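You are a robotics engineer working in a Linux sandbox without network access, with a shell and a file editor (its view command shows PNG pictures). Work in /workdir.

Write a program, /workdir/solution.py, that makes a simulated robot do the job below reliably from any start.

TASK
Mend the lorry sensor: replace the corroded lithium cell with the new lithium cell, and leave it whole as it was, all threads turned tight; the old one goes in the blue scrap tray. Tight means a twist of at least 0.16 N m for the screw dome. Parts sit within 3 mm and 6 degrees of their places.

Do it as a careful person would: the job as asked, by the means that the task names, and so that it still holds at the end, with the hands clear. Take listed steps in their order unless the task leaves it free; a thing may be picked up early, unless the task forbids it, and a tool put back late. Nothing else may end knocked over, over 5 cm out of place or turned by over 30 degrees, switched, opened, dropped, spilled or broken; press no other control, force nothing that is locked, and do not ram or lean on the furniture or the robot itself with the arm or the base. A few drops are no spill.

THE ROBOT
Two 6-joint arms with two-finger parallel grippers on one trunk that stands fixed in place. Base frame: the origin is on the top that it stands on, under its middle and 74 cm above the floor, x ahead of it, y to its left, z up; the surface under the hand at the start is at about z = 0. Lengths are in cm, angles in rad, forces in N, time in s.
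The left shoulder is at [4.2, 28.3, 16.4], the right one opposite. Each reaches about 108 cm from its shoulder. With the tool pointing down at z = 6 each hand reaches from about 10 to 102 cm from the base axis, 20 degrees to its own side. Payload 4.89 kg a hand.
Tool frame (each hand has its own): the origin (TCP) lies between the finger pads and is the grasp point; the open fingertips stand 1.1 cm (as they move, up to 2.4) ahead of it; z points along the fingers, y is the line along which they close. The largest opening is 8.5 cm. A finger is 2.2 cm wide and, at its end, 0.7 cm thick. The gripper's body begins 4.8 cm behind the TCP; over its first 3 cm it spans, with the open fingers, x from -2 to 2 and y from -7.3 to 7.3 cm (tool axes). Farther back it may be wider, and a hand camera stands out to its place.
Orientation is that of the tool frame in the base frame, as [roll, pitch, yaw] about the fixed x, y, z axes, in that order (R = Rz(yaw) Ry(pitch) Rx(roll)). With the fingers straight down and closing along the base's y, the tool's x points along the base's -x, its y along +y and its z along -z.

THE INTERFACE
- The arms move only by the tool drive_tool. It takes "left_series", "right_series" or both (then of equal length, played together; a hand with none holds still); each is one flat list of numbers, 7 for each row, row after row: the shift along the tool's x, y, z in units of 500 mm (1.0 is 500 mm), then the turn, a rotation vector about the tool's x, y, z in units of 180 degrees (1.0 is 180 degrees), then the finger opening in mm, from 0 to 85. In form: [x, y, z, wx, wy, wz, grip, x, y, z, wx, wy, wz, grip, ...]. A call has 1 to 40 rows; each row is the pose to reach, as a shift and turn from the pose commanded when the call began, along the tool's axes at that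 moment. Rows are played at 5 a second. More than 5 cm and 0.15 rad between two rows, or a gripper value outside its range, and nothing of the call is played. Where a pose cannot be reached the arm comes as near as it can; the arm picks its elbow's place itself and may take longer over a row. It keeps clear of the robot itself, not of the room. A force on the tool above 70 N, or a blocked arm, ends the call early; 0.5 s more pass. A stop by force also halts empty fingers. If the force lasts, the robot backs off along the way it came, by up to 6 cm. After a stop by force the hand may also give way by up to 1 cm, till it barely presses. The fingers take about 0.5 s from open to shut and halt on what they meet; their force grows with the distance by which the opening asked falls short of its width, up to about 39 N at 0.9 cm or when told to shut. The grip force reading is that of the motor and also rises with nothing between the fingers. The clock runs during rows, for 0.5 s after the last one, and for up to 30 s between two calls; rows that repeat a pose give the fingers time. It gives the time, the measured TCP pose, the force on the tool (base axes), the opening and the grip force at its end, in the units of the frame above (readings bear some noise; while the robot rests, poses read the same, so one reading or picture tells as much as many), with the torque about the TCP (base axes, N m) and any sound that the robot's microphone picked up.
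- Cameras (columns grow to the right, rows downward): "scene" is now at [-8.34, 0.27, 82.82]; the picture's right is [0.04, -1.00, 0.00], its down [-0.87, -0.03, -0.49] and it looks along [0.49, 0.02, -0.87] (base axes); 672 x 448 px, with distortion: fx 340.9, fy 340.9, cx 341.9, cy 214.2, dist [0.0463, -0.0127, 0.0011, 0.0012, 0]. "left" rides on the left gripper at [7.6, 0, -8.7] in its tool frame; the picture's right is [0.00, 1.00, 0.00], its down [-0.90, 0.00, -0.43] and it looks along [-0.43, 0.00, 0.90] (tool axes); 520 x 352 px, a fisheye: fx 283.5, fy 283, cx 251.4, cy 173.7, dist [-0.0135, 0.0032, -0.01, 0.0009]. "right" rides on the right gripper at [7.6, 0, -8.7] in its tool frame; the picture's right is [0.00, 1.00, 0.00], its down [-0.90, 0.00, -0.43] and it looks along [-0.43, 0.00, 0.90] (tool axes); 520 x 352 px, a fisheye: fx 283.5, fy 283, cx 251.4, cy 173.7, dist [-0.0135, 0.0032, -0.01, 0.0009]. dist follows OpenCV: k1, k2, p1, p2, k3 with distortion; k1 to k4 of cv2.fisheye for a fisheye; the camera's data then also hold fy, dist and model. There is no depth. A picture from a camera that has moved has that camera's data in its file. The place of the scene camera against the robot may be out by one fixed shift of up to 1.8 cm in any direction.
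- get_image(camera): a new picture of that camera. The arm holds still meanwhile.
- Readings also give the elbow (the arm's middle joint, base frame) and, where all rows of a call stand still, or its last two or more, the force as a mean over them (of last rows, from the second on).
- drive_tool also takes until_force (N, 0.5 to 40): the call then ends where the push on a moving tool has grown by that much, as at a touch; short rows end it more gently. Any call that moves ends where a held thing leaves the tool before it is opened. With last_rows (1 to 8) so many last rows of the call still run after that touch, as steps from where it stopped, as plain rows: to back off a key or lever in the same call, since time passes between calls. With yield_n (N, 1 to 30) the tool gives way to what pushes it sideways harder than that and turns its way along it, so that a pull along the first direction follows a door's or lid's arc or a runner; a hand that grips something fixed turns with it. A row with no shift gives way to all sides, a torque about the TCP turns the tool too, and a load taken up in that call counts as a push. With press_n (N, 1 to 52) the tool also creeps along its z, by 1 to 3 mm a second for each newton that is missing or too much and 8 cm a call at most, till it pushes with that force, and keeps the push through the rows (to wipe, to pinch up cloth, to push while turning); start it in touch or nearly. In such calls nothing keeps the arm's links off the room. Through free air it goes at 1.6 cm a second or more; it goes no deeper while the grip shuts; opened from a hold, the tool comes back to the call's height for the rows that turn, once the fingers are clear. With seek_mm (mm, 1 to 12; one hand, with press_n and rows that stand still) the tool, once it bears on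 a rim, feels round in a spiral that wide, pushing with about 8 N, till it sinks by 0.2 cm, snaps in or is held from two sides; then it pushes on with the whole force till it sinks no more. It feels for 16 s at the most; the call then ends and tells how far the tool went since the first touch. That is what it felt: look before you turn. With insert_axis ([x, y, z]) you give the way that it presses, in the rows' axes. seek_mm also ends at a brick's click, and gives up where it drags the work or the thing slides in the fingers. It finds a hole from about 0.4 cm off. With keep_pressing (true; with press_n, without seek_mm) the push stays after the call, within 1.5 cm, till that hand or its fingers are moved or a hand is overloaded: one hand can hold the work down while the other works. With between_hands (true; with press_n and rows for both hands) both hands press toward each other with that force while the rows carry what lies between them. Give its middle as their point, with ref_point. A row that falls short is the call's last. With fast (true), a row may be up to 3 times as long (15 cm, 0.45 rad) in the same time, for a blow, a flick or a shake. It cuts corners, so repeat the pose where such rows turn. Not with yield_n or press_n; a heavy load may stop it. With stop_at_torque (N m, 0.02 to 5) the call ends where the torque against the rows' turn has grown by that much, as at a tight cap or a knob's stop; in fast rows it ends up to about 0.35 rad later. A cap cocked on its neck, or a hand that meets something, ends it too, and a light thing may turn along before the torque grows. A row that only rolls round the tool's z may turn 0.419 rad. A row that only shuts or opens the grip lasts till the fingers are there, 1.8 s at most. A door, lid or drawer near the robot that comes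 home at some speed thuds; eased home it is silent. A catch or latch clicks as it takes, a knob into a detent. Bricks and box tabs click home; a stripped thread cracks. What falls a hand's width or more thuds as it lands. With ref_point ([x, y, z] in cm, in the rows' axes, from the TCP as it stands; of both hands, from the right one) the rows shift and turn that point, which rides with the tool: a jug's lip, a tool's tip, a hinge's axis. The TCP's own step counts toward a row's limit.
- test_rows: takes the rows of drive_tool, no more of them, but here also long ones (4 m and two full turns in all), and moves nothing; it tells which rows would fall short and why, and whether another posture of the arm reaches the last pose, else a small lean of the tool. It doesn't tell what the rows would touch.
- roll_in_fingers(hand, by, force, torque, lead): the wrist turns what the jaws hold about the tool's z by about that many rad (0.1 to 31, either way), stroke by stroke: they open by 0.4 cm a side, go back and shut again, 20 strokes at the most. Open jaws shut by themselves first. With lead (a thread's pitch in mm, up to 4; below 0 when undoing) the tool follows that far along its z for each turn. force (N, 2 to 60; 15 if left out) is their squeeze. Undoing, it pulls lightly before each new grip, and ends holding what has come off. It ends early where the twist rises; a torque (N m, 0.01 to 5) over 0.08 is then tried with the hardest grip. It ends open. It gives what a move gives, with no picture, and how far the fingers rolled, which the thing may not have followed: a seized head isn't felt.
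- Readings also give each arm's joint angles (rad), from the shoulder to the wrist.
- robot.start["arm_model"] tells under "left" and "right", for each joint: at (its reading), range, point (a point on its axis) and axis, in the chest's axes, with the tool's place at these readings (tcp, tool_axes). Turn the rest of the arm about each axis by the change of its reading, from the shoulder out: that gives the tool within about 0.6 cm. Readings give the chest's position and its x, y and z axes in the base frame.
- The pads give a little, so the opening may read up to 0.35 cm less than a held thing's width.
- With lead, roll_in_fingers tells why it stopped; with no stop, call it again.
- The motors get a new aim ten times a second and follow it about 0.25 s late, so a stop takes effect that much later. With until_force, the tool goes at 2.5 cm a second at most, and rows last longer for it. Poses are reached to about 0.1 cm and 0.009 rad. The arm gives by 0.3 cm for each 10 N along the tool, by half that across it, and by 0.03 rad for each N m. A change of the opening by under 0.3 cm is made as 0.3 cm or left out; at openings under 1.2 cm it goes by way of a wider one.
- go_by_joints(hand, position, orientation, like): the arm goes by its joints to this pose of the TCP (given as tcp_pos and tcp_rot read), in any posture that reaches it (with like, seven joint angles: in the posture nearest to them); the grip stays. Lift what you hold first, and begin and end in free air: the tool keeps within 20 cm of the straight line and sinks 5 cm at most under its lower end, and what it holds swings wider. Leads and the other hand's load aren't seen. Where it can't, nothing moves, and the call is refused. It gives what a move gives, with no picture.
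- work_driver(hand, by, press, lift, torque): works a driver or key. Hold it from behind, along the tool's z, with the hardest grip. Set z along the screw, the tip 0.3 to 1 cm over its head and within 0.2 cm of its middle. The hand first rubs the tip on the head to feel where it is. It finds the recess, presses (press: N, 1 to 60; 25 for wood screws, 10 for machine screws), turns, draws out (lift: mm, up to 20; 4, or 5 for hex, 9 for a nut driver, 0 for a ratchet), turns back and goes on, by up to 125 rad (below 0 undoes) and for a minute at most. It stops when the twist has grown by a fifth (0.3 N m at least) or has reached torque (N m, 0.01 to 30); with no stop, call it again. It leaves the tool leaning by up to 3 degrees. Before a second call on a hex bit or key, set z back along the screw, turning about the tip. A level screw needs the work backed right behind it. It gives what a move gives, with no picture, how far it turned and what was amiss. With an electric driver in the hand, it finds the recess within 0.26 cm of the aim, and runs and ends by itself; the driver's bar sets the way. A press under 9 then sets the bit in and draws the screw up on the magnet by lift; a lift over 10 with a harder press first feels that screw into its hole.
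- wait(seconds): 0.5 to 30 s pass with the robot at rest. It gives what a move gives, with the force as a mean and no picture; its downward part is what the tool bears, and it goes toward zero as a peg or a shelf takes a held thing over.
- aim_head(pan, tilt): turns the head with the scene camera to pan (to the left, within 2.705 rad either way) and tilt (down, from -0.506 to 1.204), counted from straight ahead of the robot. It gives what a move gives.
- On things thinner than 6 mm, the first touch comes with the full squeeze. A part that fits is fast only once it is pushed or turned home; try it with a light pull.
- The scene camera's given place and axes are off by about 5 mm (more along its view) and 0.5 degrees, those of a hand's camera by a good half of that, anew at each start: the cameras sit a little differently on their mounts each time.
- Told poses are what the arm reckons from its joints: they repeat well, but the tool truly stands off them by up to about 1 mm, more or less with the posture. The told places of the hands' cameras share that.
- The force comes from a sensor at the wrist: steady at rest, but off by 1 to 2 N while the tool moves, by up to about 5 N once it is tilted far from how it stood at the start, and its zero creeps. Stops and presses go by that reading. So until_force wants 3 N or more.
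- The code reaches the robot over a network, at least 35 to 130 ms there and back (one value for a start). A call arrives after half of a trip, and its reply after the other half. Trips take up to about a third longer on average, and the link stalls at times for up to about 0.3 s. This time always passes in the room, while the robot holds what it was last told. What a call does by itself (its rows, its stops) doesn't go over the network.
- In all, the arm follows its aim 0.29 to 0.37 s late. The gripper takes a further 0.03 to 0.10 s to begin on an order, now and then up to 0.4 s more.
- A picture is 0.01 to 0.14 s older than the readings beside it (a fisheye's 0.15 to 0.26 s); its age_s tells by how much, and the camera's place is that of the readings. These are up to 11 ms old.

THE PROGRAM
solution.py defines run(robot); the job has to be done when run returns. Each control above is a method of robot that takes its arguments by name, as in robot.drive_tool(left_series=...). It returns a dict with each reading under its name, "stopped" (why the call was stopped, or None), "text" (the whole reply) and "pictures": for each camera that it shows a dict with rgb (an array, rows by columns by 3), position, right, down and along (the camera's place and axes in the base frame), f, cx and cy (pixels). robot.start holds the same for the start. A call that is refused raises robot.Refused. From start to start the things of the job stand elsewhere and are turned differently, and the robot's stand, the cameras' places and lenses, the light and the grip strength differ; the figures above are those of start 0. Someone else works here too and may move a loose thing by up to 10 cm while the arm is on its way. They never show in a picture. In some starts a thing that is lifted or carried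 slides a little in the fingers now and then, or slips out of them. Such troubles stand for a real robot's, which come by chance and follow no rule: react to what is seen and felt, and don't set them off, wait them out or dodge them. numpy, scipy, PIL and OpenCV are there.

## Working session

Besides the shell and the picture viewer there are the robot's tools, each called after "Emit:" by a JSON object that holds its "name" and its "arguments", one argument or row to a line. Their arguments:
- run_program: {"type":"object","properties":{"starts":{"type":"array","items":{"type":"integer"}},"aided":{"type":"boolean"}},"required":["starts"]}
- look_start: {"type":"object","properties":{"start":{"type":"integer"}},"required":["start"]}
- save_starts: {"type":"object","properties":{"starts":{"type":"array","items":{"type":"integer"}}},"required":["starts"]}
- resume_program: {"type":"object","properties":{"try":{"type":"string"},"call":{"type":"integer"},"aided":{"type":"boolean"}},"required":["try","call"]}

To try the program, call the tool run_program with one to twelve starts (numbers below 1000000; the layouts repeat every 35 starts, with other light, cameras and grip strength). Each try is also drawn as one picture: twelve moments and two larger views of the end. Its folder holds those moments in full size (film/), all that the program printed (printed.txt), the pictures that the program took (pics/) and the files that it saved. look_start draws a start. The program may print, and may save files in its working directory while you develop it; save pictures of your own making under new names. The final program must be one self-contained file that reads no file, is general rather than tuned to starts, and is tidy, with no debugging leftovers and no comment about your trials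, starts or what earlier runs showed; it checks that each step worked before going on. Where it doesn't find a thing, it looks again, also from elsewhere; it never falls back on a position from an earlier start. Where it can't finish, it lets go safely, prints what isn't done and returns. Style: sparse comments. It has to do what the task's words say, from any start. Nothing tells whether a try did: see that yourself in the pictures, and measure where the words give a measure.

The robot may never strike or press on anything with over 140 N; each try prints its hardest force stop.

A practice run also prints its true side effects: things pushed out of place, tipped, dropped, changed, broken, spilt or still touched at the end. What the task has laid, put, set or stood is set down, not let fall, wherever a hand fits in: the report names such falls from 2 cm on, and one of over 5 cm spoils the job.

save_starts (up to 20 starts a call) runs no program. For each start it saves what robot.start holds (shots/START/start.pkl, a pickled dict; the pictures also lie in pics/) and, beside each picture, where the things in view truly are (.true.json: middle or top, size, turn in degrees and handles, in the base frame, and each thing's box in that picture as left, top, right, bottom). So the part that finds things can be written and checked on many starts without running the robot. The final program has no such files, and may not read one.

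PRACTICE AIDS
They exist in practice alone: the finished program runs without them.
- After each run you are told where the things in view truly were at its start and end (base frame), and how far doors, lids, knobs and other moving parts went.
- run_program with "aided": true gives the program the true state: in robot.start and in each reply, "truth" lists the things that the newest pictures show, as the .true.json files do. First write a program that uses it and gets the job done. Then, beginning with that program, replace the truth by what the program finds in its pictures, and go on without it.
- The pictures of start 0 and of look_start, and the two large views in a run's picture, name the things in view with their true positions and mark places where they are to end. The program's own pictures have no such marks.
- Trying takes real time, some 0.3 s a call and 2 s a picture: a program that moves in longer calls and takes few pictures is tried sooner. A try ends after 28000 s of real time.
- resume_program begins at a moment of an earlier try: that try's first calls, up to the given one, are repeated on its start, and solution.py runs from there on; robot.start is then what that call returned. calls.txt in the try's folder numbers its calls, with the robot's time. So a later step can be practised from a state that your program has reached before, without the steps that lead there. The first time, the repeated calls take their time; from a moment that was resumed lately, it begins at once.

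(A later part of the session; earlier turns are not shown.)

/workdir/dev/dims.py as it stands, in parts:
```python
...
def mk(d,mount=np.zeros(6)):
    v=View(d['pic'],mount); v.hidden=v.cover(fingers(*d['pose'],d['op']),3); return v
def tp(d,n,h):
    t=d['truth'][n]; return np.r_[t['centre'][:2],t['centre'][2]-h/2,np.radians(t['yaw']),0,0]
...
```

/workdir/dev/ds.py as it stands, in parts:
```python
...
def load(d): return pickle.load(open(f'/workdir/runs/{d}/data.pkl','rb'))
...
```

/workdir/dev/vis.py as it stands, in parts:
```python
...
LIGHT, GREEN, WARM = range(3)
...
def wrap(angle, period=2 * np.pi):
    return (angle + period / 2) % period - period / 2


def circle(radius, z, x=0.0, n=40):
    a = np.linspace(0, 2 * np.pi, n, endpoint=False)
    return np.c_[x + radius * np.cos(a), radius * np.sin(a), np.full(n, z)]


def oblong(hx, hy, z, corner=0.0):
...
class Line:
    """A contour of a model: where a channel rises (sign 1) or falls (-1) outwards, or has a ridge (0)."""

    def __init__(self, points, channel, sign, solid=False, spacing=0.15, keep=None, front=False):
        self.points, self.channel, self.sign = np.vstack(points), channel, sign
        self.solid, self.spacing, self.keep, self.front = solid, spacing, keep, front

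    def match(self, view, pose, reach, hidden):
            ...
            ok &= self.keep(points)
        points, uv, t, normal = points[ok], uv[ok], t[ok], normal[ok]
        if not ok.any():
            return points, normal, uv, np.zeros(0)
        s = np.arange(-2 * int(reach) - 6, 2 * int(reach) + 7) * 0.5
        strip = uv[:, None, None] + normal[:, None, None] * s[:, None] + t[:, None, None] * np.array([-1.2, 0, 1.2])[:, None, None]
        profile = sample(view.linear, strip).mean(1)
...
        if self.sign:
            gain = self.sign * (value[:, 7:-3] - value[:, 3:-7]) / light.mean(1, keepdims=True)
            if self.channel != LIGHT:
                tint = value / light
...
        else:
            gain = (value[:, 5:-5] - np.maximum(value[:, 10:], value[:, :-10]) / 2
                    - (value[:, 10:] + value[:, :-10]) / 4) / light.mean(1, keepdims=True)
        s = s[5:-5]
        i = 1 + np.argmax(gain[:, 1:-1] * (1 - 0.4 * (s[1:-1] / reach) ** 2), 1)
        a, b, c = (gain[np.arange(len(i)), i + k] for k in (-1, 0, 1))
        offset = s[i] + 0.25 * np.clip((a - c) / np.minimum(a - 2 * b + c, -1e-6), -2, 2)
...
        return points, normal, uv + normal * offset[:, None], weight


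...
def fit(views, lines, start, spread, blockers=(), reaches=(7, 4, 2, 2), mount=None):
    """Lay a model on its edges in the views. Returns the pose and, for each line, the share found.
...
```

```bash
cd /workdir/dev; python3 - <<'EOF'
s=open('vis.py').read()
old=s[s.index("        if self.sign:\n"):s.index("        else:\n            gain = (value")]
new='''        if self.sign:
            step = profile[:, 7:-3] - profile[:, 3:-7]
            gain = np.linalg.norm(step, axis=2) if self.sharp else self.sign * step[..., self.channel]
            gain = gain / light.mean(1, keepdims=True)
            if self.channel != LIGHT:
                tint = value / light
                gain *= np.clip(self.sign * (tint[:, 10:] - tint[:, :-10]) / 0.2, 0, 1)
'''
s=s.replace(old,new).replace("keep=None, front=False):","keep=None, front=False, sharp=False):").replace("self.solid, self.spacing, self.keep, self.front = solid, spacing, keep, front","self.solid, self.spacing, self.keep, self.front, self.sharp = solid, spacing, keep, front, sharp")
open('vis.py','w').write(s)
EOF
cat > t1.py <<'EOF'
from dims3 import *
MO=pickle.load(open('mo.pkl','rb'))
def block(hx,hy,z0,z1,x=0): return np.vstack([oblong(hx,hy,z0),oblong(hx,hy,z1)])+[x,0,0]
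CAN=block(.88,.99,.16,1.0)
MODELS={
 'disc':('round radio board',1.05,1.1,[Line([circle(2.21,.15)],WARM,0),Line([oblong(.88,.98,1.0)],GREEN,1,front=True,spacing=.1,sharp=True)],[CAN]),
 'clamp':('cell clamp',.8,1.1,[Line([oblong(2.26,.69,.76)],LIGHT,-1),Line([oblong(.8,.7,.79)],WARM,-1,spacing=.1),Line([circle(.25,.76,1.77)],LIGHT,1,spacing=.1),Line([circle(.25,.76,-1.77)],LIGHT,1,spacing=.1)],[]),
 'new':('new lithium cell',.77,1.9,[Line([circle(1.2,.77)],GREEN,1,sharp=True,spacing=.1)],[]),
 'dome':('screw dome',4.1,1.1,[Line([circle(2.9,0),circle(2.9,3.8),circle(2.7,4.0)],WARM,-1,True,.2)],[]),
}
DS_={s:load(f'014_start{s}') for s in range(1,9)}
def inhand(d,p):
    P,R=d['pose']; v=R.T@(p[:3]-P); yh=np.arctan2(-R[0,1],R[1,1])
    return np.r_[v[:2]*10,v[2]*10,wrap(p[3]-yh,np.pi)*57,p[4]*57].round(1).tolist()
if __name__=='__main__':
  for name,(n,h,z0,L,B) in MODELS.items():
    for s,D in DS_.items():
        if s==7 and name=='clamp' or s in(3,5,8): continue
        ds=[[d for d in D if d['tag']==t+' '+n][-1] for t in('hover','near','around')]
        V=[mk(d,MO[s]) for d in ds]; p0=tp(ds[0],n,h); p0[2]=z0
        yw=.3*(name in('disc','clamp'))
        p,q=fit(V,L,p0,[1,1,0,yw,0,0],B)
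        each=[fit([v],L,p0,[1,1,0,yw,0,0],B)[0] for v in V]
        out=[]
        for t in('grip','lifted','above'):
            d=[d for d in D if d['tag']==t+' '+n][-1]; v=mk(d,MO[s]); 
            if t=='grip': P0=d['pose'][0]; st=p.copy()
            else: st=p+np.r_[d['pose'][0]-P0,0,0,0]
            st[3]=np.arctan2(-d['pose'][1][0,1],d['pose'][1][1,1])
            a,qa=fit([v],L,st,[1,.3,0,.02*(yw>0),0,0],B); b,qb=fit([v],L,st,[1,.02,.5,.02*(yw>0),.2,0],B)
            out.append(f"{inhand(d,a)[:2]} {qa.mean():.1f} free x,z,p {[inhand(d,b)[0],round((b[2]-st[2])*10,1).item(),inhand(d,b)[4]]}")
        print(name,s,q.round(1),'spread %.1f'%(10*max(np.linalg.norm(e[:2]-p[:2]) for e in each)),inhand(ds[2],p)[:2],'|',' | '.join(out))
EOF
python3 t1.py
```

```text
disc 1 [1.  0.9] spread 0.1 [-0.4, 1.6] | [-0.8, 0.8] 0.9 free x,z,p [-2.3, -1.8, -1.3] | [-0.7, 0.6] 1.0 free x,z,p [-2.3, -1.8, -1.7] | [-0.9, 0.7] 1.0 free x,z,p [-2.0, -1.3, -1.1]
disc 2 [1.  0.8] spread 0.2 [2.0, -0.4] | [2.0, 0.2] 1.0 free x,z,p [0.8, -1.6, -0.5] | [1.5, -0.1] 0.9 free x,z,p [1.0, -0.7, -0.1] | [1.9, 0.0] 0.9 free x,z,p [1.6, -0.5, 0.3]
disc 4 [1.  0.9] spread 0.2 [1.6, -0.5] | [1.4, -0.9] 1.0 free x,z,p [0.9, -0.6, -1.0] | [1.2, -1.0] 1.0 free x,z,p [0.7, -0.5, -1.2] | [1.3, -1.0] 0.8 free x,z,p [0.8, -0.8, -1.2]
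disc 6 [1.  0.7] spread 0.3 [1.3, 0.5] | [1.0, 1.3] 0.9 free x,z,p [0.7, -0.4, 0.1] | [0.8, 1.0] 0.9 free x,z,p [0.7, -0.2, 0.4] | [0.8, 1.3] 0.9 free x,z,p [1.6, 0.9, 0.9]
disc 7 [1.  0.7] spread 0.4 [2.1, -1.9] | [2.2, -1.3] 0.7 free x,z,p [0.5, -2.5, -2.2] | [2.0, -1.2] 0.8 free x,z,p [0.3, -2.6, -2.3] | [2.1, -1.5] 0.9 free x,z,p [1.4, -1.0, -0.9]
clamp 1 [0.9 0.5 1.  1. ] spread 0.1 [0.4, -0.4] | [-0.1, 0.7] 0.7 free x,z,p [-3.7, -4.5, -3.9] | [-0.2, 0.5] 0.7 free x,z,p [-2.5, -2.7, -2.6] | [0.4, 0.8] 0.8 free x,z,p [-3.2, -4.7, -3.5]
clamp 2 [0.9 0.9 0.9 1. ] spread 0.3 [1.4, 0.1] | [0.9, -0.1] 0.8 free x,z,p [1.9, 1.2, 0.6] | [0.8, 0.1] 0.6 free x,z,p [-0.6, -1.8, -1.2] | [1.0, -0.3] 0.7 free x,z,p [0.0, -1.3, -0.5]
clamp 4 [0.8 0.5 0.8 0.8] spread 0.5 [0.4, -1.1] | [0.4, -1.1] 0.7 free x,z,p [0.7, 0.3, -0.7] | [0.7, -0.7] 0.8 free x,z,p [0.7, -0.0, -1.0] | [0.6, -0.7] 0.8 free x,z,p [0.4, -0.1, -0.3]
clamp 6 [1.  1.  0.8 1. ] spread 0.2 [1.7, 1.3] | [1.4, 1.0] 0.9 free x,z,p [1.2, -0.3, -0.2] | [1.4, 1.3] 0.9 free x,z,p [-0.3, -2.1, -1.1] | [1.6, 1.2] 0.9 free x,z,p [1.4, -0.2, -0.1]
new 1 [0.8] spread 0.2 [-0.2, -0.4] | [0.3, 0.2] 0.8 free x,z,p [-1.5, -2.2, 0.1] | [-0.2, -0.3] 0.7 free x,z,p [-0.0, -0.2, 2.9] | [0.8, -0.0] 0.5 free x,z,p [1.0, 0.0, 1.0]
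new 2 [0.8] spread 0.4 [1.2, -1.2] | [1.3, -0.9] 0.9 free x,z,p [1.5, 0.3, -0.3] | [1.2, -1.0] 0.8 free x,z,p [2.2, 1.1, 0.1] | [1.4, -0.4] 0.4 free x,z,p [-0.1, 1.9, -10.5]
new 4 [0.7] spread 0.6 [0.7, -1.6] | [1.1, -1.3] 0.9 free x,z,p [0.6, -0.4, -1.5] | [0.9, -1.0] 0.8 free x,z,p [1.2, 0.4, -0.6] | [0.8, -0.7] 0.3 free x,z,p [-0.1, 2.9, -8.5]
new 6 [0.8] spread 0.6 [1.2, 0.2] | [1.4, 1.2] 0.9 free x,z,p [0.3, -1.0, -1.7] | [1.2, 1.2] 0.8 free x,z,p [1.0, 0.1, -1.3] | [0.3, 1.1] 0.8 free x,z,p [-0.4, -0.8, -1.2]
new 7 [0.9] spread 0.2 [1.6, -1.8] | [1.7, -1.3] 0.7 free x,z,p [0.1, -1.9, -0.3] | [1.8, -1.5] 0.8 free x,z,p [1.7, 0.2, 2.2] | [1.5, -1.2] 0.5 free x,z,p [2.9, 1.0, 1.7]
dome 1 [0.8] spread 0.2 [-0.6, 0.1] | [0.3, -0.1] 0.8 free x,z,p [-0.3, -0.2, -2.4] | [-0.1, -0.2] 0.9 free x,z,p [-0.3, -0.1, -1.4] | [2.2, -1.1] 0.9 free x,z,p [2.8, 0.0, 2.5]
dome 2 [0.8] spread 0.3 [1.0, -1.7] | [0.6, -0.9] 0.8 free x,z,p [0.7, 0.0, -0.0] | [1.5, -1.1] 0.9 free x,z,p [1.2, 0.0, -1.8] | [1.1, 1.2] 1.0 free x,z,p [0.7, 0.1, -2.5]
dome 4 [0.8] spread 0.1 [-0.5, -0.3] | [-0.4, -0.4] 0.9 free x,z,p [-0.4, 0.3, -2.3] | [-0.4, -0.7] 0.9 free x,z,p [0.0, 0.4, 0.7] | [-1.2, 1.0] 0.9 free x,z,p [-2.1, -0.5, -3.2]
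dome 6 [0.8] spread 0.3 [1.5, 0.9] | [1.9, 1.0] 0.9 free x,z,p [1.5, -0.4, -0.4] | [1.9, 1.0] 0.9 free x,z,p [1.7, -0.2, -0.4] | [-0.5, 0.3] 0.7 free x,z,p [-0.5, 2.1, -5.9]
dome 7 [0.8] spread 0.3 [-0.0, -0.9] | [-0.2, -1.5] 0.9 free x,z,p [-0.2, 0.2, -2.1] | [0.2, -1.1] 0.9 free x,z,p [0.5, 0.3, 0.5] | [0.6, 0.5] 0.6 free x,z,p [0.8, 0.3, 0.1]
```

```bash
cd /workdir; ls; ls dev runs; wc -l dev/*.py; cat dev/base.py
```

```text
dev
pics
runs
shots
solution.py
start0
dev:
base.py
dims.py
dims2.py
dims3.py
dims4.py
ds.py
e1.py
e2.py
e3.py
e4.py
e5.py
e6.py
e7.py
e8.py
e9.py
mo.pkl
mont.py
t1.py
v0.py
vis.py

runs:
003_start0
004_start0
005_start0
006_start0
007_start0
008_start0
009_start0
010_start0
011_start0
012_start0
013_start0
014_start1
014_start2
014_start3
014_start4
014_start5
014_start6
014_start7
014_start8
   76 dev/base.py
   56 dev/dims.py
   34 dev/dims2.py
   18 dev/dims3.py
   29 dev/dims4.py
   10 dev/ds.py
   19 dev/e1.py
   19 dev/e2.py
   19 dev/e3.py
   19 dev/e4.py
   13 dev/e5.py
   24 dev/e6.py
   23 dev/e7.py
  106 dev/e8.py
   10 dev/e9.py
   17 dev/mont.py
   32 dev/t1.py
    3 dev/v0.py
  227 dev/vis.py
  754 total
import numpy as np, cv2, pickle
from scipy.spatial.transform import Rotation as Rot
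LOG = open('log.txt', 'w')
def log(*a):
    print(*a, file=LOG, flush=True)
np.set_printoptions(precision=3, suppress=True, linewidth=200)

def down(yaw=0.0, pitch=0.0):
    return (Rot.from_euler('z', yaw) * Rot.from_euler('y', pitch + np.pi)).as_matrix()

class Arm:
    def __init__(s, robot, h):
        s.r, s.h = robot, h; s.last = robot.start
        s.grip = min(85, robot.start[h + '_opening'] * 10)
        s.yaw = s.pitch = 0.0
        s.sync()
        x = -s.R[:, 0]
        y = np.arctan2(x[1], x[0])
        q = s.last[h + '_joint angles']
        guess = (q[0] - q[6]) * (-1 if h == 'left' else 1) * 1.0
    def pose(s):
        return np.array(s.last[s.h + '_tcp_pos'], float), Rot.from_euler('xyz', s.last[s.h + '_tcp_rot']).as_matrix()
    def sync(s):
        s.p, s.R = s.pose()
        y = np.arctan2(-s.R[0, 1], s.R[1, 1]); q = s.last[s.h + '_joint angles']
        g = q[0] - q[6] if s.h == 'right' else y
        s.yaw = g + (y - g + np.pi) % (2 * np.pi) - np.pi
    def call(s, name, **kw):
        s.last = getattr(s.r, name)(**kw)
        return s.last
    def move(s, p=None, yaw=None, pitch=None, grip=None, step=4.0, astep=0.13, hold=0, **kw):
        p = s.p if p is None else np.array(p, float)
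        yaw = s.yaw if yaw is None else yaw
        pitch = s.pitch if pitch is None else pitch
        g = s.grip if grip is None else grip
        if astep > 0.15 and (np.linalg.norm(p - s.p) > 1e-6 or np.abs(s.R - down(s.yaw, s.pitch)).max() > 1e-6):
            s.move(p, s.yaw, pitch, grip)
        n = max(1, int(np.ceil(np.linalg.norm(p - s.p) / step)), int(np.ceil(np.hypot(yaw - s.yaw, pitch - s.pitch) / astep)))
        P = [(s.p + (p - s.p) * i / n, s.yaw + (yaw - s.yaw) * i / n, s.pitch + (pitch - s.pitch) * i / n) for i in range(1, n + 1)]
        P += [P[-1]] * hold
        k = 40 if abs(yaw - s.yaw) < 2.8 else min(40, int(2.8 / astep))
        while P:
            part, P = P[:k], P[k:]
            rows = []
            for q, y, t in part:
                rows += list(s.R.T @ (q - s.p) / 50) + list(Rot.from_matrix(s.R.T @ down(y, t)).as_rotvec() / np.pi) + [g]
            s.call('drive_tool', **{s.h + '_series': [float(x) for x in rows]}, **kw)
            s.p, s.yaw, s.pitch = part[-1]; s.R = down(s.yaw, s.pitch); s.grip = g
            if s.last['stopped'] or 'press_n' in kw:
                s.sync()
                if s.last['stopped']: break
        return s.last
    def show(s, tag=''):
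        l = s.last; h = s.h
        p, R = s.pose()
        log(tag, 't', l['t'], p, 'err mm', ((p - s.p) * 10).round(1), 'mrad', (Rot.from_matrix(R @ s.R.T).as_rotvec() * 1000).round(0), 'F', l[h + '_wrist_force'], 'M', l[h + '_moment'], 'op', l[h + '_opening'], l[h + '_grip_force'], l['stopped'] or '')
        extra = [x for x in l["text"].split("\n") if "joints allow" not in x and not x.startswith(('left_', 'right_', 'chest', 'head', 't:', 'stopped'))]
        if extra: log('    ', extra)
    def pic(s, cam=None):
        r = s.r.get_image(camera=cam or s.h); s.last = dict(s.last); s.last.update({k: r[k] for k in ("truth",) if k in r})
        return r['pictures'][cam or s.h]

def truth(r):
    t = r['truth']
    return {x['name']: x for x in (t['things'] if isinstance(t, dict) else t)}
def pt(b, *names):
    log('   T', '; '.join(f"{k.split()[-1] if 'cell' not in k[-4:] else k[:3]} {v['centre']} y{v['yaw']} t{v['tilt']}" for k, v in truth(b.last).items() if 'leaflet' not in k and 'parts board' not in k and 'tray' not in k and (not names or any(n in k for n in names))))
def tip(w):
    return float(np.interp(w, [0, 1.4, 2.4, 3.5, 4.5, 5.8, 7.0, 8.5], [2.4, 2.39, 2.35, 2.26, 2.11, 1.88, 1.56, 1.05]))
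def at(c, z): return np.array([c[0], c[1], z])
def fine(a, p, yaw=None, **k):
    a.move(p, yaw, hold=1, **k)
    for i in range(3):
        e = np.array(p) - a.pose()[0]
        if np.abs(e).max() < 0.025: break
        a.move(a.p + e * 0.8, hold=1)
```

```bash
cd /workdir; cat dev/e8.py; cat dev/vis.py
```

```text
DATA = []
K = {}
def look(a, tag):
    pic = a.pic()
    T = truth(a.last); K.update(T)
    DATA.append(dict(tag=tag, pic=pic, truth=T, pose=a.pose(), op=a.last['right_opening']))
def cen(n): return np.array(K[n]['centre'])
def hyaw(n):
    return (np.radians(K[n]['yaw']) + np.pi) % np.pi
def spot(taken):
    B = cen('green parts board') if 'green parts board' in K else np.array([32, cen('lorry sensor body')[1] + 3, 0])
    b = cen('lorry sensor body'); y = hyaw('lorry sensor body'); u = np.array([np.cos(y), np.sin(y)])
    obs = [(b[:2] + u * k, 3.3) for k in (-3.5, 0, 3.5)] + [(cen('scrap tray')[:2], 6), (cen('new lithium cell')[:2], 1.5)] + [(t, 2.5) for t in taken]
    best = None
    for x in np.arange(20, 44, 1.):
        for yy in np.arange(B[1] - 30, B[1] + 11, 1.):
            p = np.array([x, yy])
            if min(np.linalg.norm(p - o) - r for o, r in obs) > 5.5:
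                d = np.linalg.norm(p - b[:2])
                if best is None or d < best[0]: best = (d, p)
    taken.append(best[1]); return best[1]
def pick(a, name, w, z, Y=None, fixed=False):
    for i in range(3):
        c = cen(name); y = hyaw(name) if Y is None else Y
        a.move(at(a.p, max(a.p[2], 9.5)))
        a.move(at(c, 9.5), y, grip=w * 10 + 14, hold=1, astep=0.14); look(a, 'hover ' + name)
        if np.linalg.norm(cen(name)[:2] - c[:2]) < 0.5: break
        log('MOVED', name, c, cen(name))
    c = cen(name); y = hyaw(name) if Y is None else Y
    a.move(at(c, z + tip(w) + 1.8), y, hold=1); look(a, 'near ' + name)
    fine(a, at(c, z + tip(w)), y); look(a, 'around ' + name)
    a.move(grip=0, hold=3); a.show('grip ' + name); look(a, 'grip ' + name); pt(a, name)
    p = a.pose()[0]
    a.move(at(a.p, a.p[2] + 1), step=0.4)
    a.move(at(a.p, 8.6 if w < 5 else 10.4), hold=1); look(a, 'lifted ' + name); a.show('lifted'); pt(a, name)
    return p
def put(a, name, w, c, z, y, exact=False):
    a.move(at(c, a.p[2]), y, hold=1); look(a, 'carried ' + name); a.show('carried'); pt(a, name)
    if exact:
        fine(a, at(c, a.p[2] - 0.5)); look(a, 'above ' + name)
    else:
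        a.move(at(c, z + 0.6))
    a.move(at(a.p, z - 0.4), until_force=3, step=0.12); a.show('down ' + name + ' want %.2f' % z); look(a, 'down ' + name)
    if w > 5 and exact: return
    a.move(grip=w * 10 + 14, hold=2)
    a.move(at(a.p, a.p[2] + 1.8), hold=1); look(a, 'left ' + name); pt(a, name, 'body')
    a.move(at(a.p, 9.5), hold=1); look(a, 'left2 ' + name)
def run(robot):
    try: job(robot)
    finally: pickle.dump(DATA, open('data.pkl', 'wb'))
def job(robot):
    K.update(truth(robot.start)); D, BD, DI, CL, OL, NW = 'screw dome', 'lorry sensor body', 'round radio board', 'cell clamp', 'corroded lithium cell', 'new lithium cell'
    l = Arm(robot, 'left'); l.move([36, 42, 32], 0)
    a = Arm(robot, 'right')
    a.move([32, cen(D)[1] - 6, 28], 0, hold=1); look(a, 'over')
    for i in range(3):
        c = cen(D)
        a.move(at(c, 16), 0, hold=1); look(a, 'cal')
        a.move(at(c, 9.5), 1.57, hold=1); look(a, 'cal')
        if np.linalg.norm(cen(D) - c) < 0.3: break
        log('MOVED dome', c, cen(D))
    a.move(at(c, 9.5), 3.14, hold=1); look(a, 'cal')
    a.move(at(c, 16), 3.14, hold=1); look(a, 'cal')
    a.move(at(c, 9.5), 0, hold=1, astep=0.14); look(a, 'cal')
    a.move(at(c, 9.5), -1.57, hold=1); look(a, 'cal')
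    c = cen(D)
    for k in range(2):
        fine(a, at(c, 6.2 + 0.22 * k), -2.0, grip=70, astep=0.4)
        a.move(grip=0, hold=3); a.show('grip')
        a.move(hold=3, press_n=16 if k == 0 else 10)
        if k == 0: a.move(yaw=-1.0, press_n=16); a.show('broke')
        a.move(yaw=3.4, press_n=10); a.show('turned'); look(a, 'turned'); pt(a, D, 'body')
        if k == 0: a.move(grip=70, hold=2)
    zd = a.pose()[0][2]
    a.move(at(a.p, 10.4), hold=1); look(a, 'lifted ' + D)
    taken = []
    put(a, D, 5.8, spot(taken), 5.0, 1.57)
    a.move(at(cen(BD), 9.5), hyaw(BD), grip=40, hold=1); look(a, 'body')
    pd = pick(a, DI, 2.0, 5.0); Y = a.yaw; put(a, DI, 2.0, spot(taken), 3.8, Y)
    pc = pick(a, CL, 1.4, 4.05); put(a, CL, 1.4, spot(taken), 3.65, Y)
    po = pick(a, OL, 2.45, 3.45, Y)
    a.move(at(cen('scrap tray'), 8.6), hold=1); look(a, 'tray')
    put(a, OL, 2.45, cen('scrap tray'), 4.2, Y)
    a.move(at(po, 9.5), Y, hold=1); look(a, 'body empty')
    pick(a, NW, 2.45, 2.25, 1.57); put(a, NW, 2.45, po, po[2], Y, True)
    pick(a, CL, 1.4, 1.25); put(a, CL, 1.4, pc, pc[2], Y, True)
    pick(a, DI, 2.0, 1.42); put(a, DI, 2.0, pd, pd[2], Y, True)
    pick(a, D, 5.8, 3.1, 1.57)
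    a.move(yaw=3.4); put(a, D, 5.8, po, 6.5, 3.4, True); pt(a, D, 'body')
    for k in range(4):
        a.move(hold=3, press_n=14)
        for i in range(2):
            a.move(yaw=a.yaw - 2.6, press_n=14, stop_at_torque=0.25); a.show('tighten')
            if a.last['stopped']: break
        look(a, 'tight'); pt(a, D, 'body')
        s = a.last['stopped']
        if s:
            a.move(hold=3, press_n=15); a.move(a.p - [0, 0, 0.4], hold=1)
            for i in range(12):
                a.move(yaw=a.yaw - 0.04, hold=1); a.show('snug')
                if a.last['right_moment'][2] > 0.42: break
        a.move(grip=70, hold=2)
        if s: break
        fine(a, at(po, 6.3), 3.4, astep=0.4)
        a.move(grip=0, hold=3)
    a.move(at(a.p, 12)); look(a, 'end'); pt(a)
import cv2
import numpy as np
from scipy.spatial.transform import Rotation

# Lengths in cm. A pose is [x, y, z, yaw, pitch, roll] of the middle of a thing's underside.
X, Y, Z, YAW, PITCH, ROLL = range(6)
LIGHT, GREEN, WARM = range(3)


def frame(pose):
    return Rotation.from_euler('ZYX', pose[3:6]).as_matrix()


def placed(points, pose):
    return np.asarray(points, float) @ frame(pose).T + pose[:3]


def at(xy, z):
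    return np.array([xy[0], xy[1], z], float)


def wrap(angle, period=2 * np.pi):
    return (angle + period / 2) % period - period / 2


def circle(radius, z, x=0.0, n=40):
    a = np.linspace(0, 2 * np.pi, n, endpoint=False)
    return np.c_[x + radius * np.cos(a), radius * np.sin(a), np.full(n, z)]


def oblong(hx, hy, z, corner=0.0):
    if not corner:
        return np.array([[hx, hy, z], [-hx, hy, z], [-hx, -hy, z], [hx, -hy, z]], float)
    a = np.linspace(0, np.pi / 2, 6)
    return np.vstack([np.c_[sx * (hx - corner) + corner * np.cos(a + k * np.pi / 2),
                            sy * (hy - corner) + corner * np.sin(a + k * np.pi / 2), np.full(6, z)]
                      for k, (sx, sy) in enumerate([(1, 1), (-1, 1), (-1, -1), (1, -1)])])


def along(loop, spacing):
    """Evenly spaced points on a closed polygon, with their tangents."""
    side = np.roll(loop, -1, 0) - loop
    length = np.linalg.norm(side, axis=1) + 1e-9
    ends = np.cumsum(length)
    n = max(10, int(ends[-1] / spacing))
    s = (np.arange(n) + 0.5) * ends[-1] / n
    i = np.searchsorted(ends, s)
    tangent = side[i] / length[i, None]
    return loop[i] + tangent * (s - ends[i] + length[i])[:, None], tangent


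def sample(image, uv):
    uv = np.asarray(uv, np.float32)
    flat = uv.reshape(-1, uv.shape[-2], 2)
    out = cv2.remap(image, flat, None, cv2.INTER_LINEAR, borderMode=cv2.BORDER_REPLICATE)
    return out.reshape(uv.shape[:-1] + image.shape[2:])


def tints(rgb):
    """Log brightness, greenness and warmth; the last two hardly change with shade."""
    r, g, b = np.moveaxis(np.log(np.maximum(rgb, 0) + 6.0), -1, 0)
    return np.stack([(r + g + b) / 3, g - (r + b) / 2, r - b], -1)


class View:
    """One picture with its camera model, white-balanced on the green board."""

    def __init__(self, pic, mount=np.zeros(6)):
        self.pic = pic
        self.aim(mount)
        rgb = pic['rgb'].astype(np.float32)
        t = tints(cv2.blur(rgb, (5, 5))[::4, ::4])
        mat = (t[..., GREEN] > 0.17) & (np.abs(t[..., WARM]) < 0.45) & (t[..., LIGHT] > 3.5)
        cast = np.median(t[mat], 0) if mat.sum() > 200 else (4.6, 0.28, 0.0)
        self.rgb = rgb * np.exp([-cast[WARM] / 2, 0.28 - cast[GREEN], cast[WARM] / 2]).astype(np.float32)
        r, g, b = np.moveaxis(cv2.GaussianBlur(110 * (self.rgb / 110) ** 2.2, (0, 0), 0.7), -1, 0)
        self.linear = np.dstack([(r + g + b) / 3, g - (r + b) / 2, r - b])
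        self.hidden = np.ones(rgb.shape[:2], np.uint8)
        self.hidden[3:-3, 3:-3] = 0

    def aim(self, mount):
        axes = np.array([self.pic['right'], self.pic['down'], self.pic['along']], float).T
        self.eye = self.pic['position'] + axes @ mount[:3]
        self.axes = axes @ Rotation.from_rotvec(mount[3:]).as_matrix()

    def project(self, points):
        q = (np.asarray(points, float) - self.eye) @ self.axes
        k = self.pic['dist']
        if self.pic['model'] == 'fisheye':
            r = np.hypot(q[..., 0], q[..., 1]) + 1e-9
            t = np.arctan2(r, q[..., 2])
            s = np.minimum(t, 1.3) ** 2
            gain = t * (1 + s * (k[0] + s * (k[1] + s * (k[2] + s * k[3])))) / r
            x, y = q[..., 0] * gain, q[..., 1] * gain
        else:
            a, b = np.moveaxis(q[..., :2] / np.maximum(q[..., 2:], 1e-3), -1, 0)
            r = a * a + b * b
            s = np.minimum(r, 2.0)
            gain = 1 + s * (k[0] + s * (k[1] + s * k[4]))
            x = a * gain + 2 * k[2] * a * b + k[3] * (r + 2 * a * a)
            y = b * gain + 2 * k[3] * a * b + k[2] * (r + 2 * b * b)
        return np.stack([self.pic['cx'] + self.pic['f'] * x, self.pic['cy'] + self.pic['fy'] * y], -1)

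    def silhouette(self, solid):
        """Indices of the corners of a convex solid that make its outline."""
        q = (solid - self.eye) @ self.axes
        flat = q[:, :2] / np.maximum(q[:, 2:], 0.5)
        return cv2.convexHull(flat.astype(np.float32) * 1000, returnPoints=False)[:, 0]

    def cover(self, solids, margin=2):
        """The mask of hidden pixels with these convex solids added."""
        mask = self.hidden.copy()
        for solid in solids:
            loop = solid[self.silhouette(solid)]
            uv = self.project(along(loop, 0.1)[0]).clip(-2000, 2000).round().astype(np.int32)
            cv2.fillPoly(mask, [uv], 1)
            cv2.polylines(mask, [uv], True, 1, 2 * margin + 1)
        return mask

    def plan(self, middle, half, z, step, yaw=0.0):
        """The level z seen from above: its points, their colours and which are in sight."""
        s = np.arange(-round(half / step), round(half / step) + 1) * step
        u, v = np.meshgrid(s, s)
        points = placed(np.dstack([u, v, 0 * u]), np.r_[middle[:2], z, yaw, 0, 0])
        uv = self.project(points)
        return points, sample(self.rgb, uv), sample(self.hidden, uv.round()) == 0


class Line:
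    """A contour of a model: where a channel rises (sign 1) or falls (-1) outwards, or has a ridge (0)."""

    def __init__(self, points, channel, sign, solid=False, spacing=0.15, keep=None, front=False, sharp=False):
        self.points, self.channel, self.sign = np.vstack(points), channel, sign
        self.solid, self.spacing, self.keep, self.front, self.sharp = solid, spacing, keep, front, sharp

    def match(self, view, pose, reach, hidden):
        """Points in sight: place in the model, normal in the picture, the edge found, its weight."""
        loop = self.points[view.silhouette(placed(self.points, pose))] if self.solid else self.points
        points, tangent = along(loop, self.spacing)
        uv = view.project(placed(points, pose))
        t = view.project(placed(points + 0.01 * tangent, pose)) - uv
        t /= np.linalg.norm(t, axis=1, keepdims=True) + 1e-12
        normal = np.c_[t[:, 1], -t[:, 0]]
        normal *= np.sign(np.sum(normal * (uv - uv.mean(0))))
        ok = sample(hidden, uv.round()) == 0
        if self.keep:
            ok &= self.keep(points)
        points, uv, t, normal = points[ok], uv[ok], t[ok], normal[ok]
        if not ok.any():
            return points, normal, uv, np.zeros(0)
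        s = np.arange(-2 * int(reach) - 6, 2 * int(reach) + 7) * 0.5
        strip = uv[:, None, None] + normal[:, None, None] * s[:, None] + t[:, None, None] * np.array([-1.2, 0, 1.2])[:, None, None]
        profile = sample(view.linear, strip).mean(1)
        value, light = profile[..., self.channel], profile[..., LIGHT] + 2
        if self.sign:
            step = profile[:, 7:-3] - profile[:, 3:-7]
            gain = np.linalg.norm(step, axis=2) if self.sharp else self.sign * step[..., self.channel]
            gain = gain / light.mean(1, keepdims=True)
            if self.channel != LIGHT:
                tint = value / light
                gain *= np.clip(self.sign * (tint[:, 10:] - tint[:, :-10]) / 0.2, 0, 1)
        else:
            gain = (value[:, 5:-5] - np.maximum(value[:, 10:], value[:, :-10]) / 2
                    - (value[:, 10:] + value[:, :-10]) / 4) / light.mean(1, keepdims=True)
        s = s[5:-5]
        i = 1 + np.argmax(gain[:, 1:-1] * (1 - 0.4 * (s[1:-1] / reach) ** 2), 1)
        a, b, c = (gain[np.arange(len(i)), i + k] for k in (-1, 0, 1))
        offset = s[i] + 0.25 * np.clip((a - c) / np.minimum(a - 2 * b + c, -1e-6), -2, 2)
        weight = np.clip((b - 0.04) / 0.12, 0, 1) * (b >= 0.98 * np.maximum(a, c))
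        return points, normal, uv + normal * offset[:, None], weight


def solve(residual, start, spread, weight, scale):
    """Robust least squares with a prior of that spread round zero."""
    x = np.array(start, float)
    for _ in range(4):
        r = residual(x)
        jac = np.stack([(residual(x + d) - r) / 1e-4 for d in np.eye(len(x)) * 1e-4], 1)
        w = weight / (1 + (r / scale) ** 2) ** 2
        prior = 1 / np.asarray(spread, float) ** 2
        x -= np.linalg.solve(jac.T @ (w[:, None] * jac) + np.diag(prior), jac.T @ (w * r) + prior * x)
    return x


def shifted(pose, delta):
    c, s = np.cos(pose[YAW]), np.sin(pose[YAW])
    return pose + np.r_[c * delta[X] - s * delta[Y], s * delta[X] + c * delta[Y], delta[2:6]]


def fit(views, lines, start, spread, blockers=(), reaches=(7, 4, 2, 2), mount=None):
    """Lay a model on its edges in the views. Returns the pose and, for each line, the share found.

    spread bounds the pose's change along its own axes; a given mount is refined in place.
    """
    spread = np.r_[spread, [0.35] * 3 + [0.005] * 3 if mount is not None else [0] * 6, [0.5] * len(lines)]
    free = np.flatnonzero(spread)
    x = np.zeros(len(spread))
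    if mount is not None:
        x[6:12] = mount

    def residual(values):
        x[free] = values
        pose = shifted(start, x)
        turn = frame(pose).T
        if mount is not None:
            for view in views:
                view.aim(x[6:12])
        return np.concatenate([np.sum((view.project(points @ turn + pose[:3]) - found) * normal, 1) + x[12 + k]
                               for view, k, points, normal, found, _ in pairs])

    for reach in reaches:
        pose = shifted(start, x)
        pairs = []
        for view in views:
            hidden = view.cover([placed(solid, pose) for solid in blockers])
            pairs += [(view, k) + line.match(view, pose, reach, view.hidden if line.front else hidden)
                      for k, line in enumerate(lines)]
        weight = np.concatenate([pair[-1] for pair in pairs])
        if weight.sum() < 5:
            return pose, np.zeros(len(lines))
        miss = residual(solve(residual, x[free], spread[free], weight * 0.5, reach / 2.5))
    if mount is not None:
        mount[:] = x[6:12]
    owner = np.concatenate([np.full(len(pair[-1]), pair[1]) for pair in pairs])
    good = (weight > 0.3) & (np.abs(miss) < 1.0)
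    fit.last = pairs, x, miss
    return shifted(start, x), np.array([good[owner == k].sum() / max(8, np.sum(owner == k)) for k in range(len(lines))])
```

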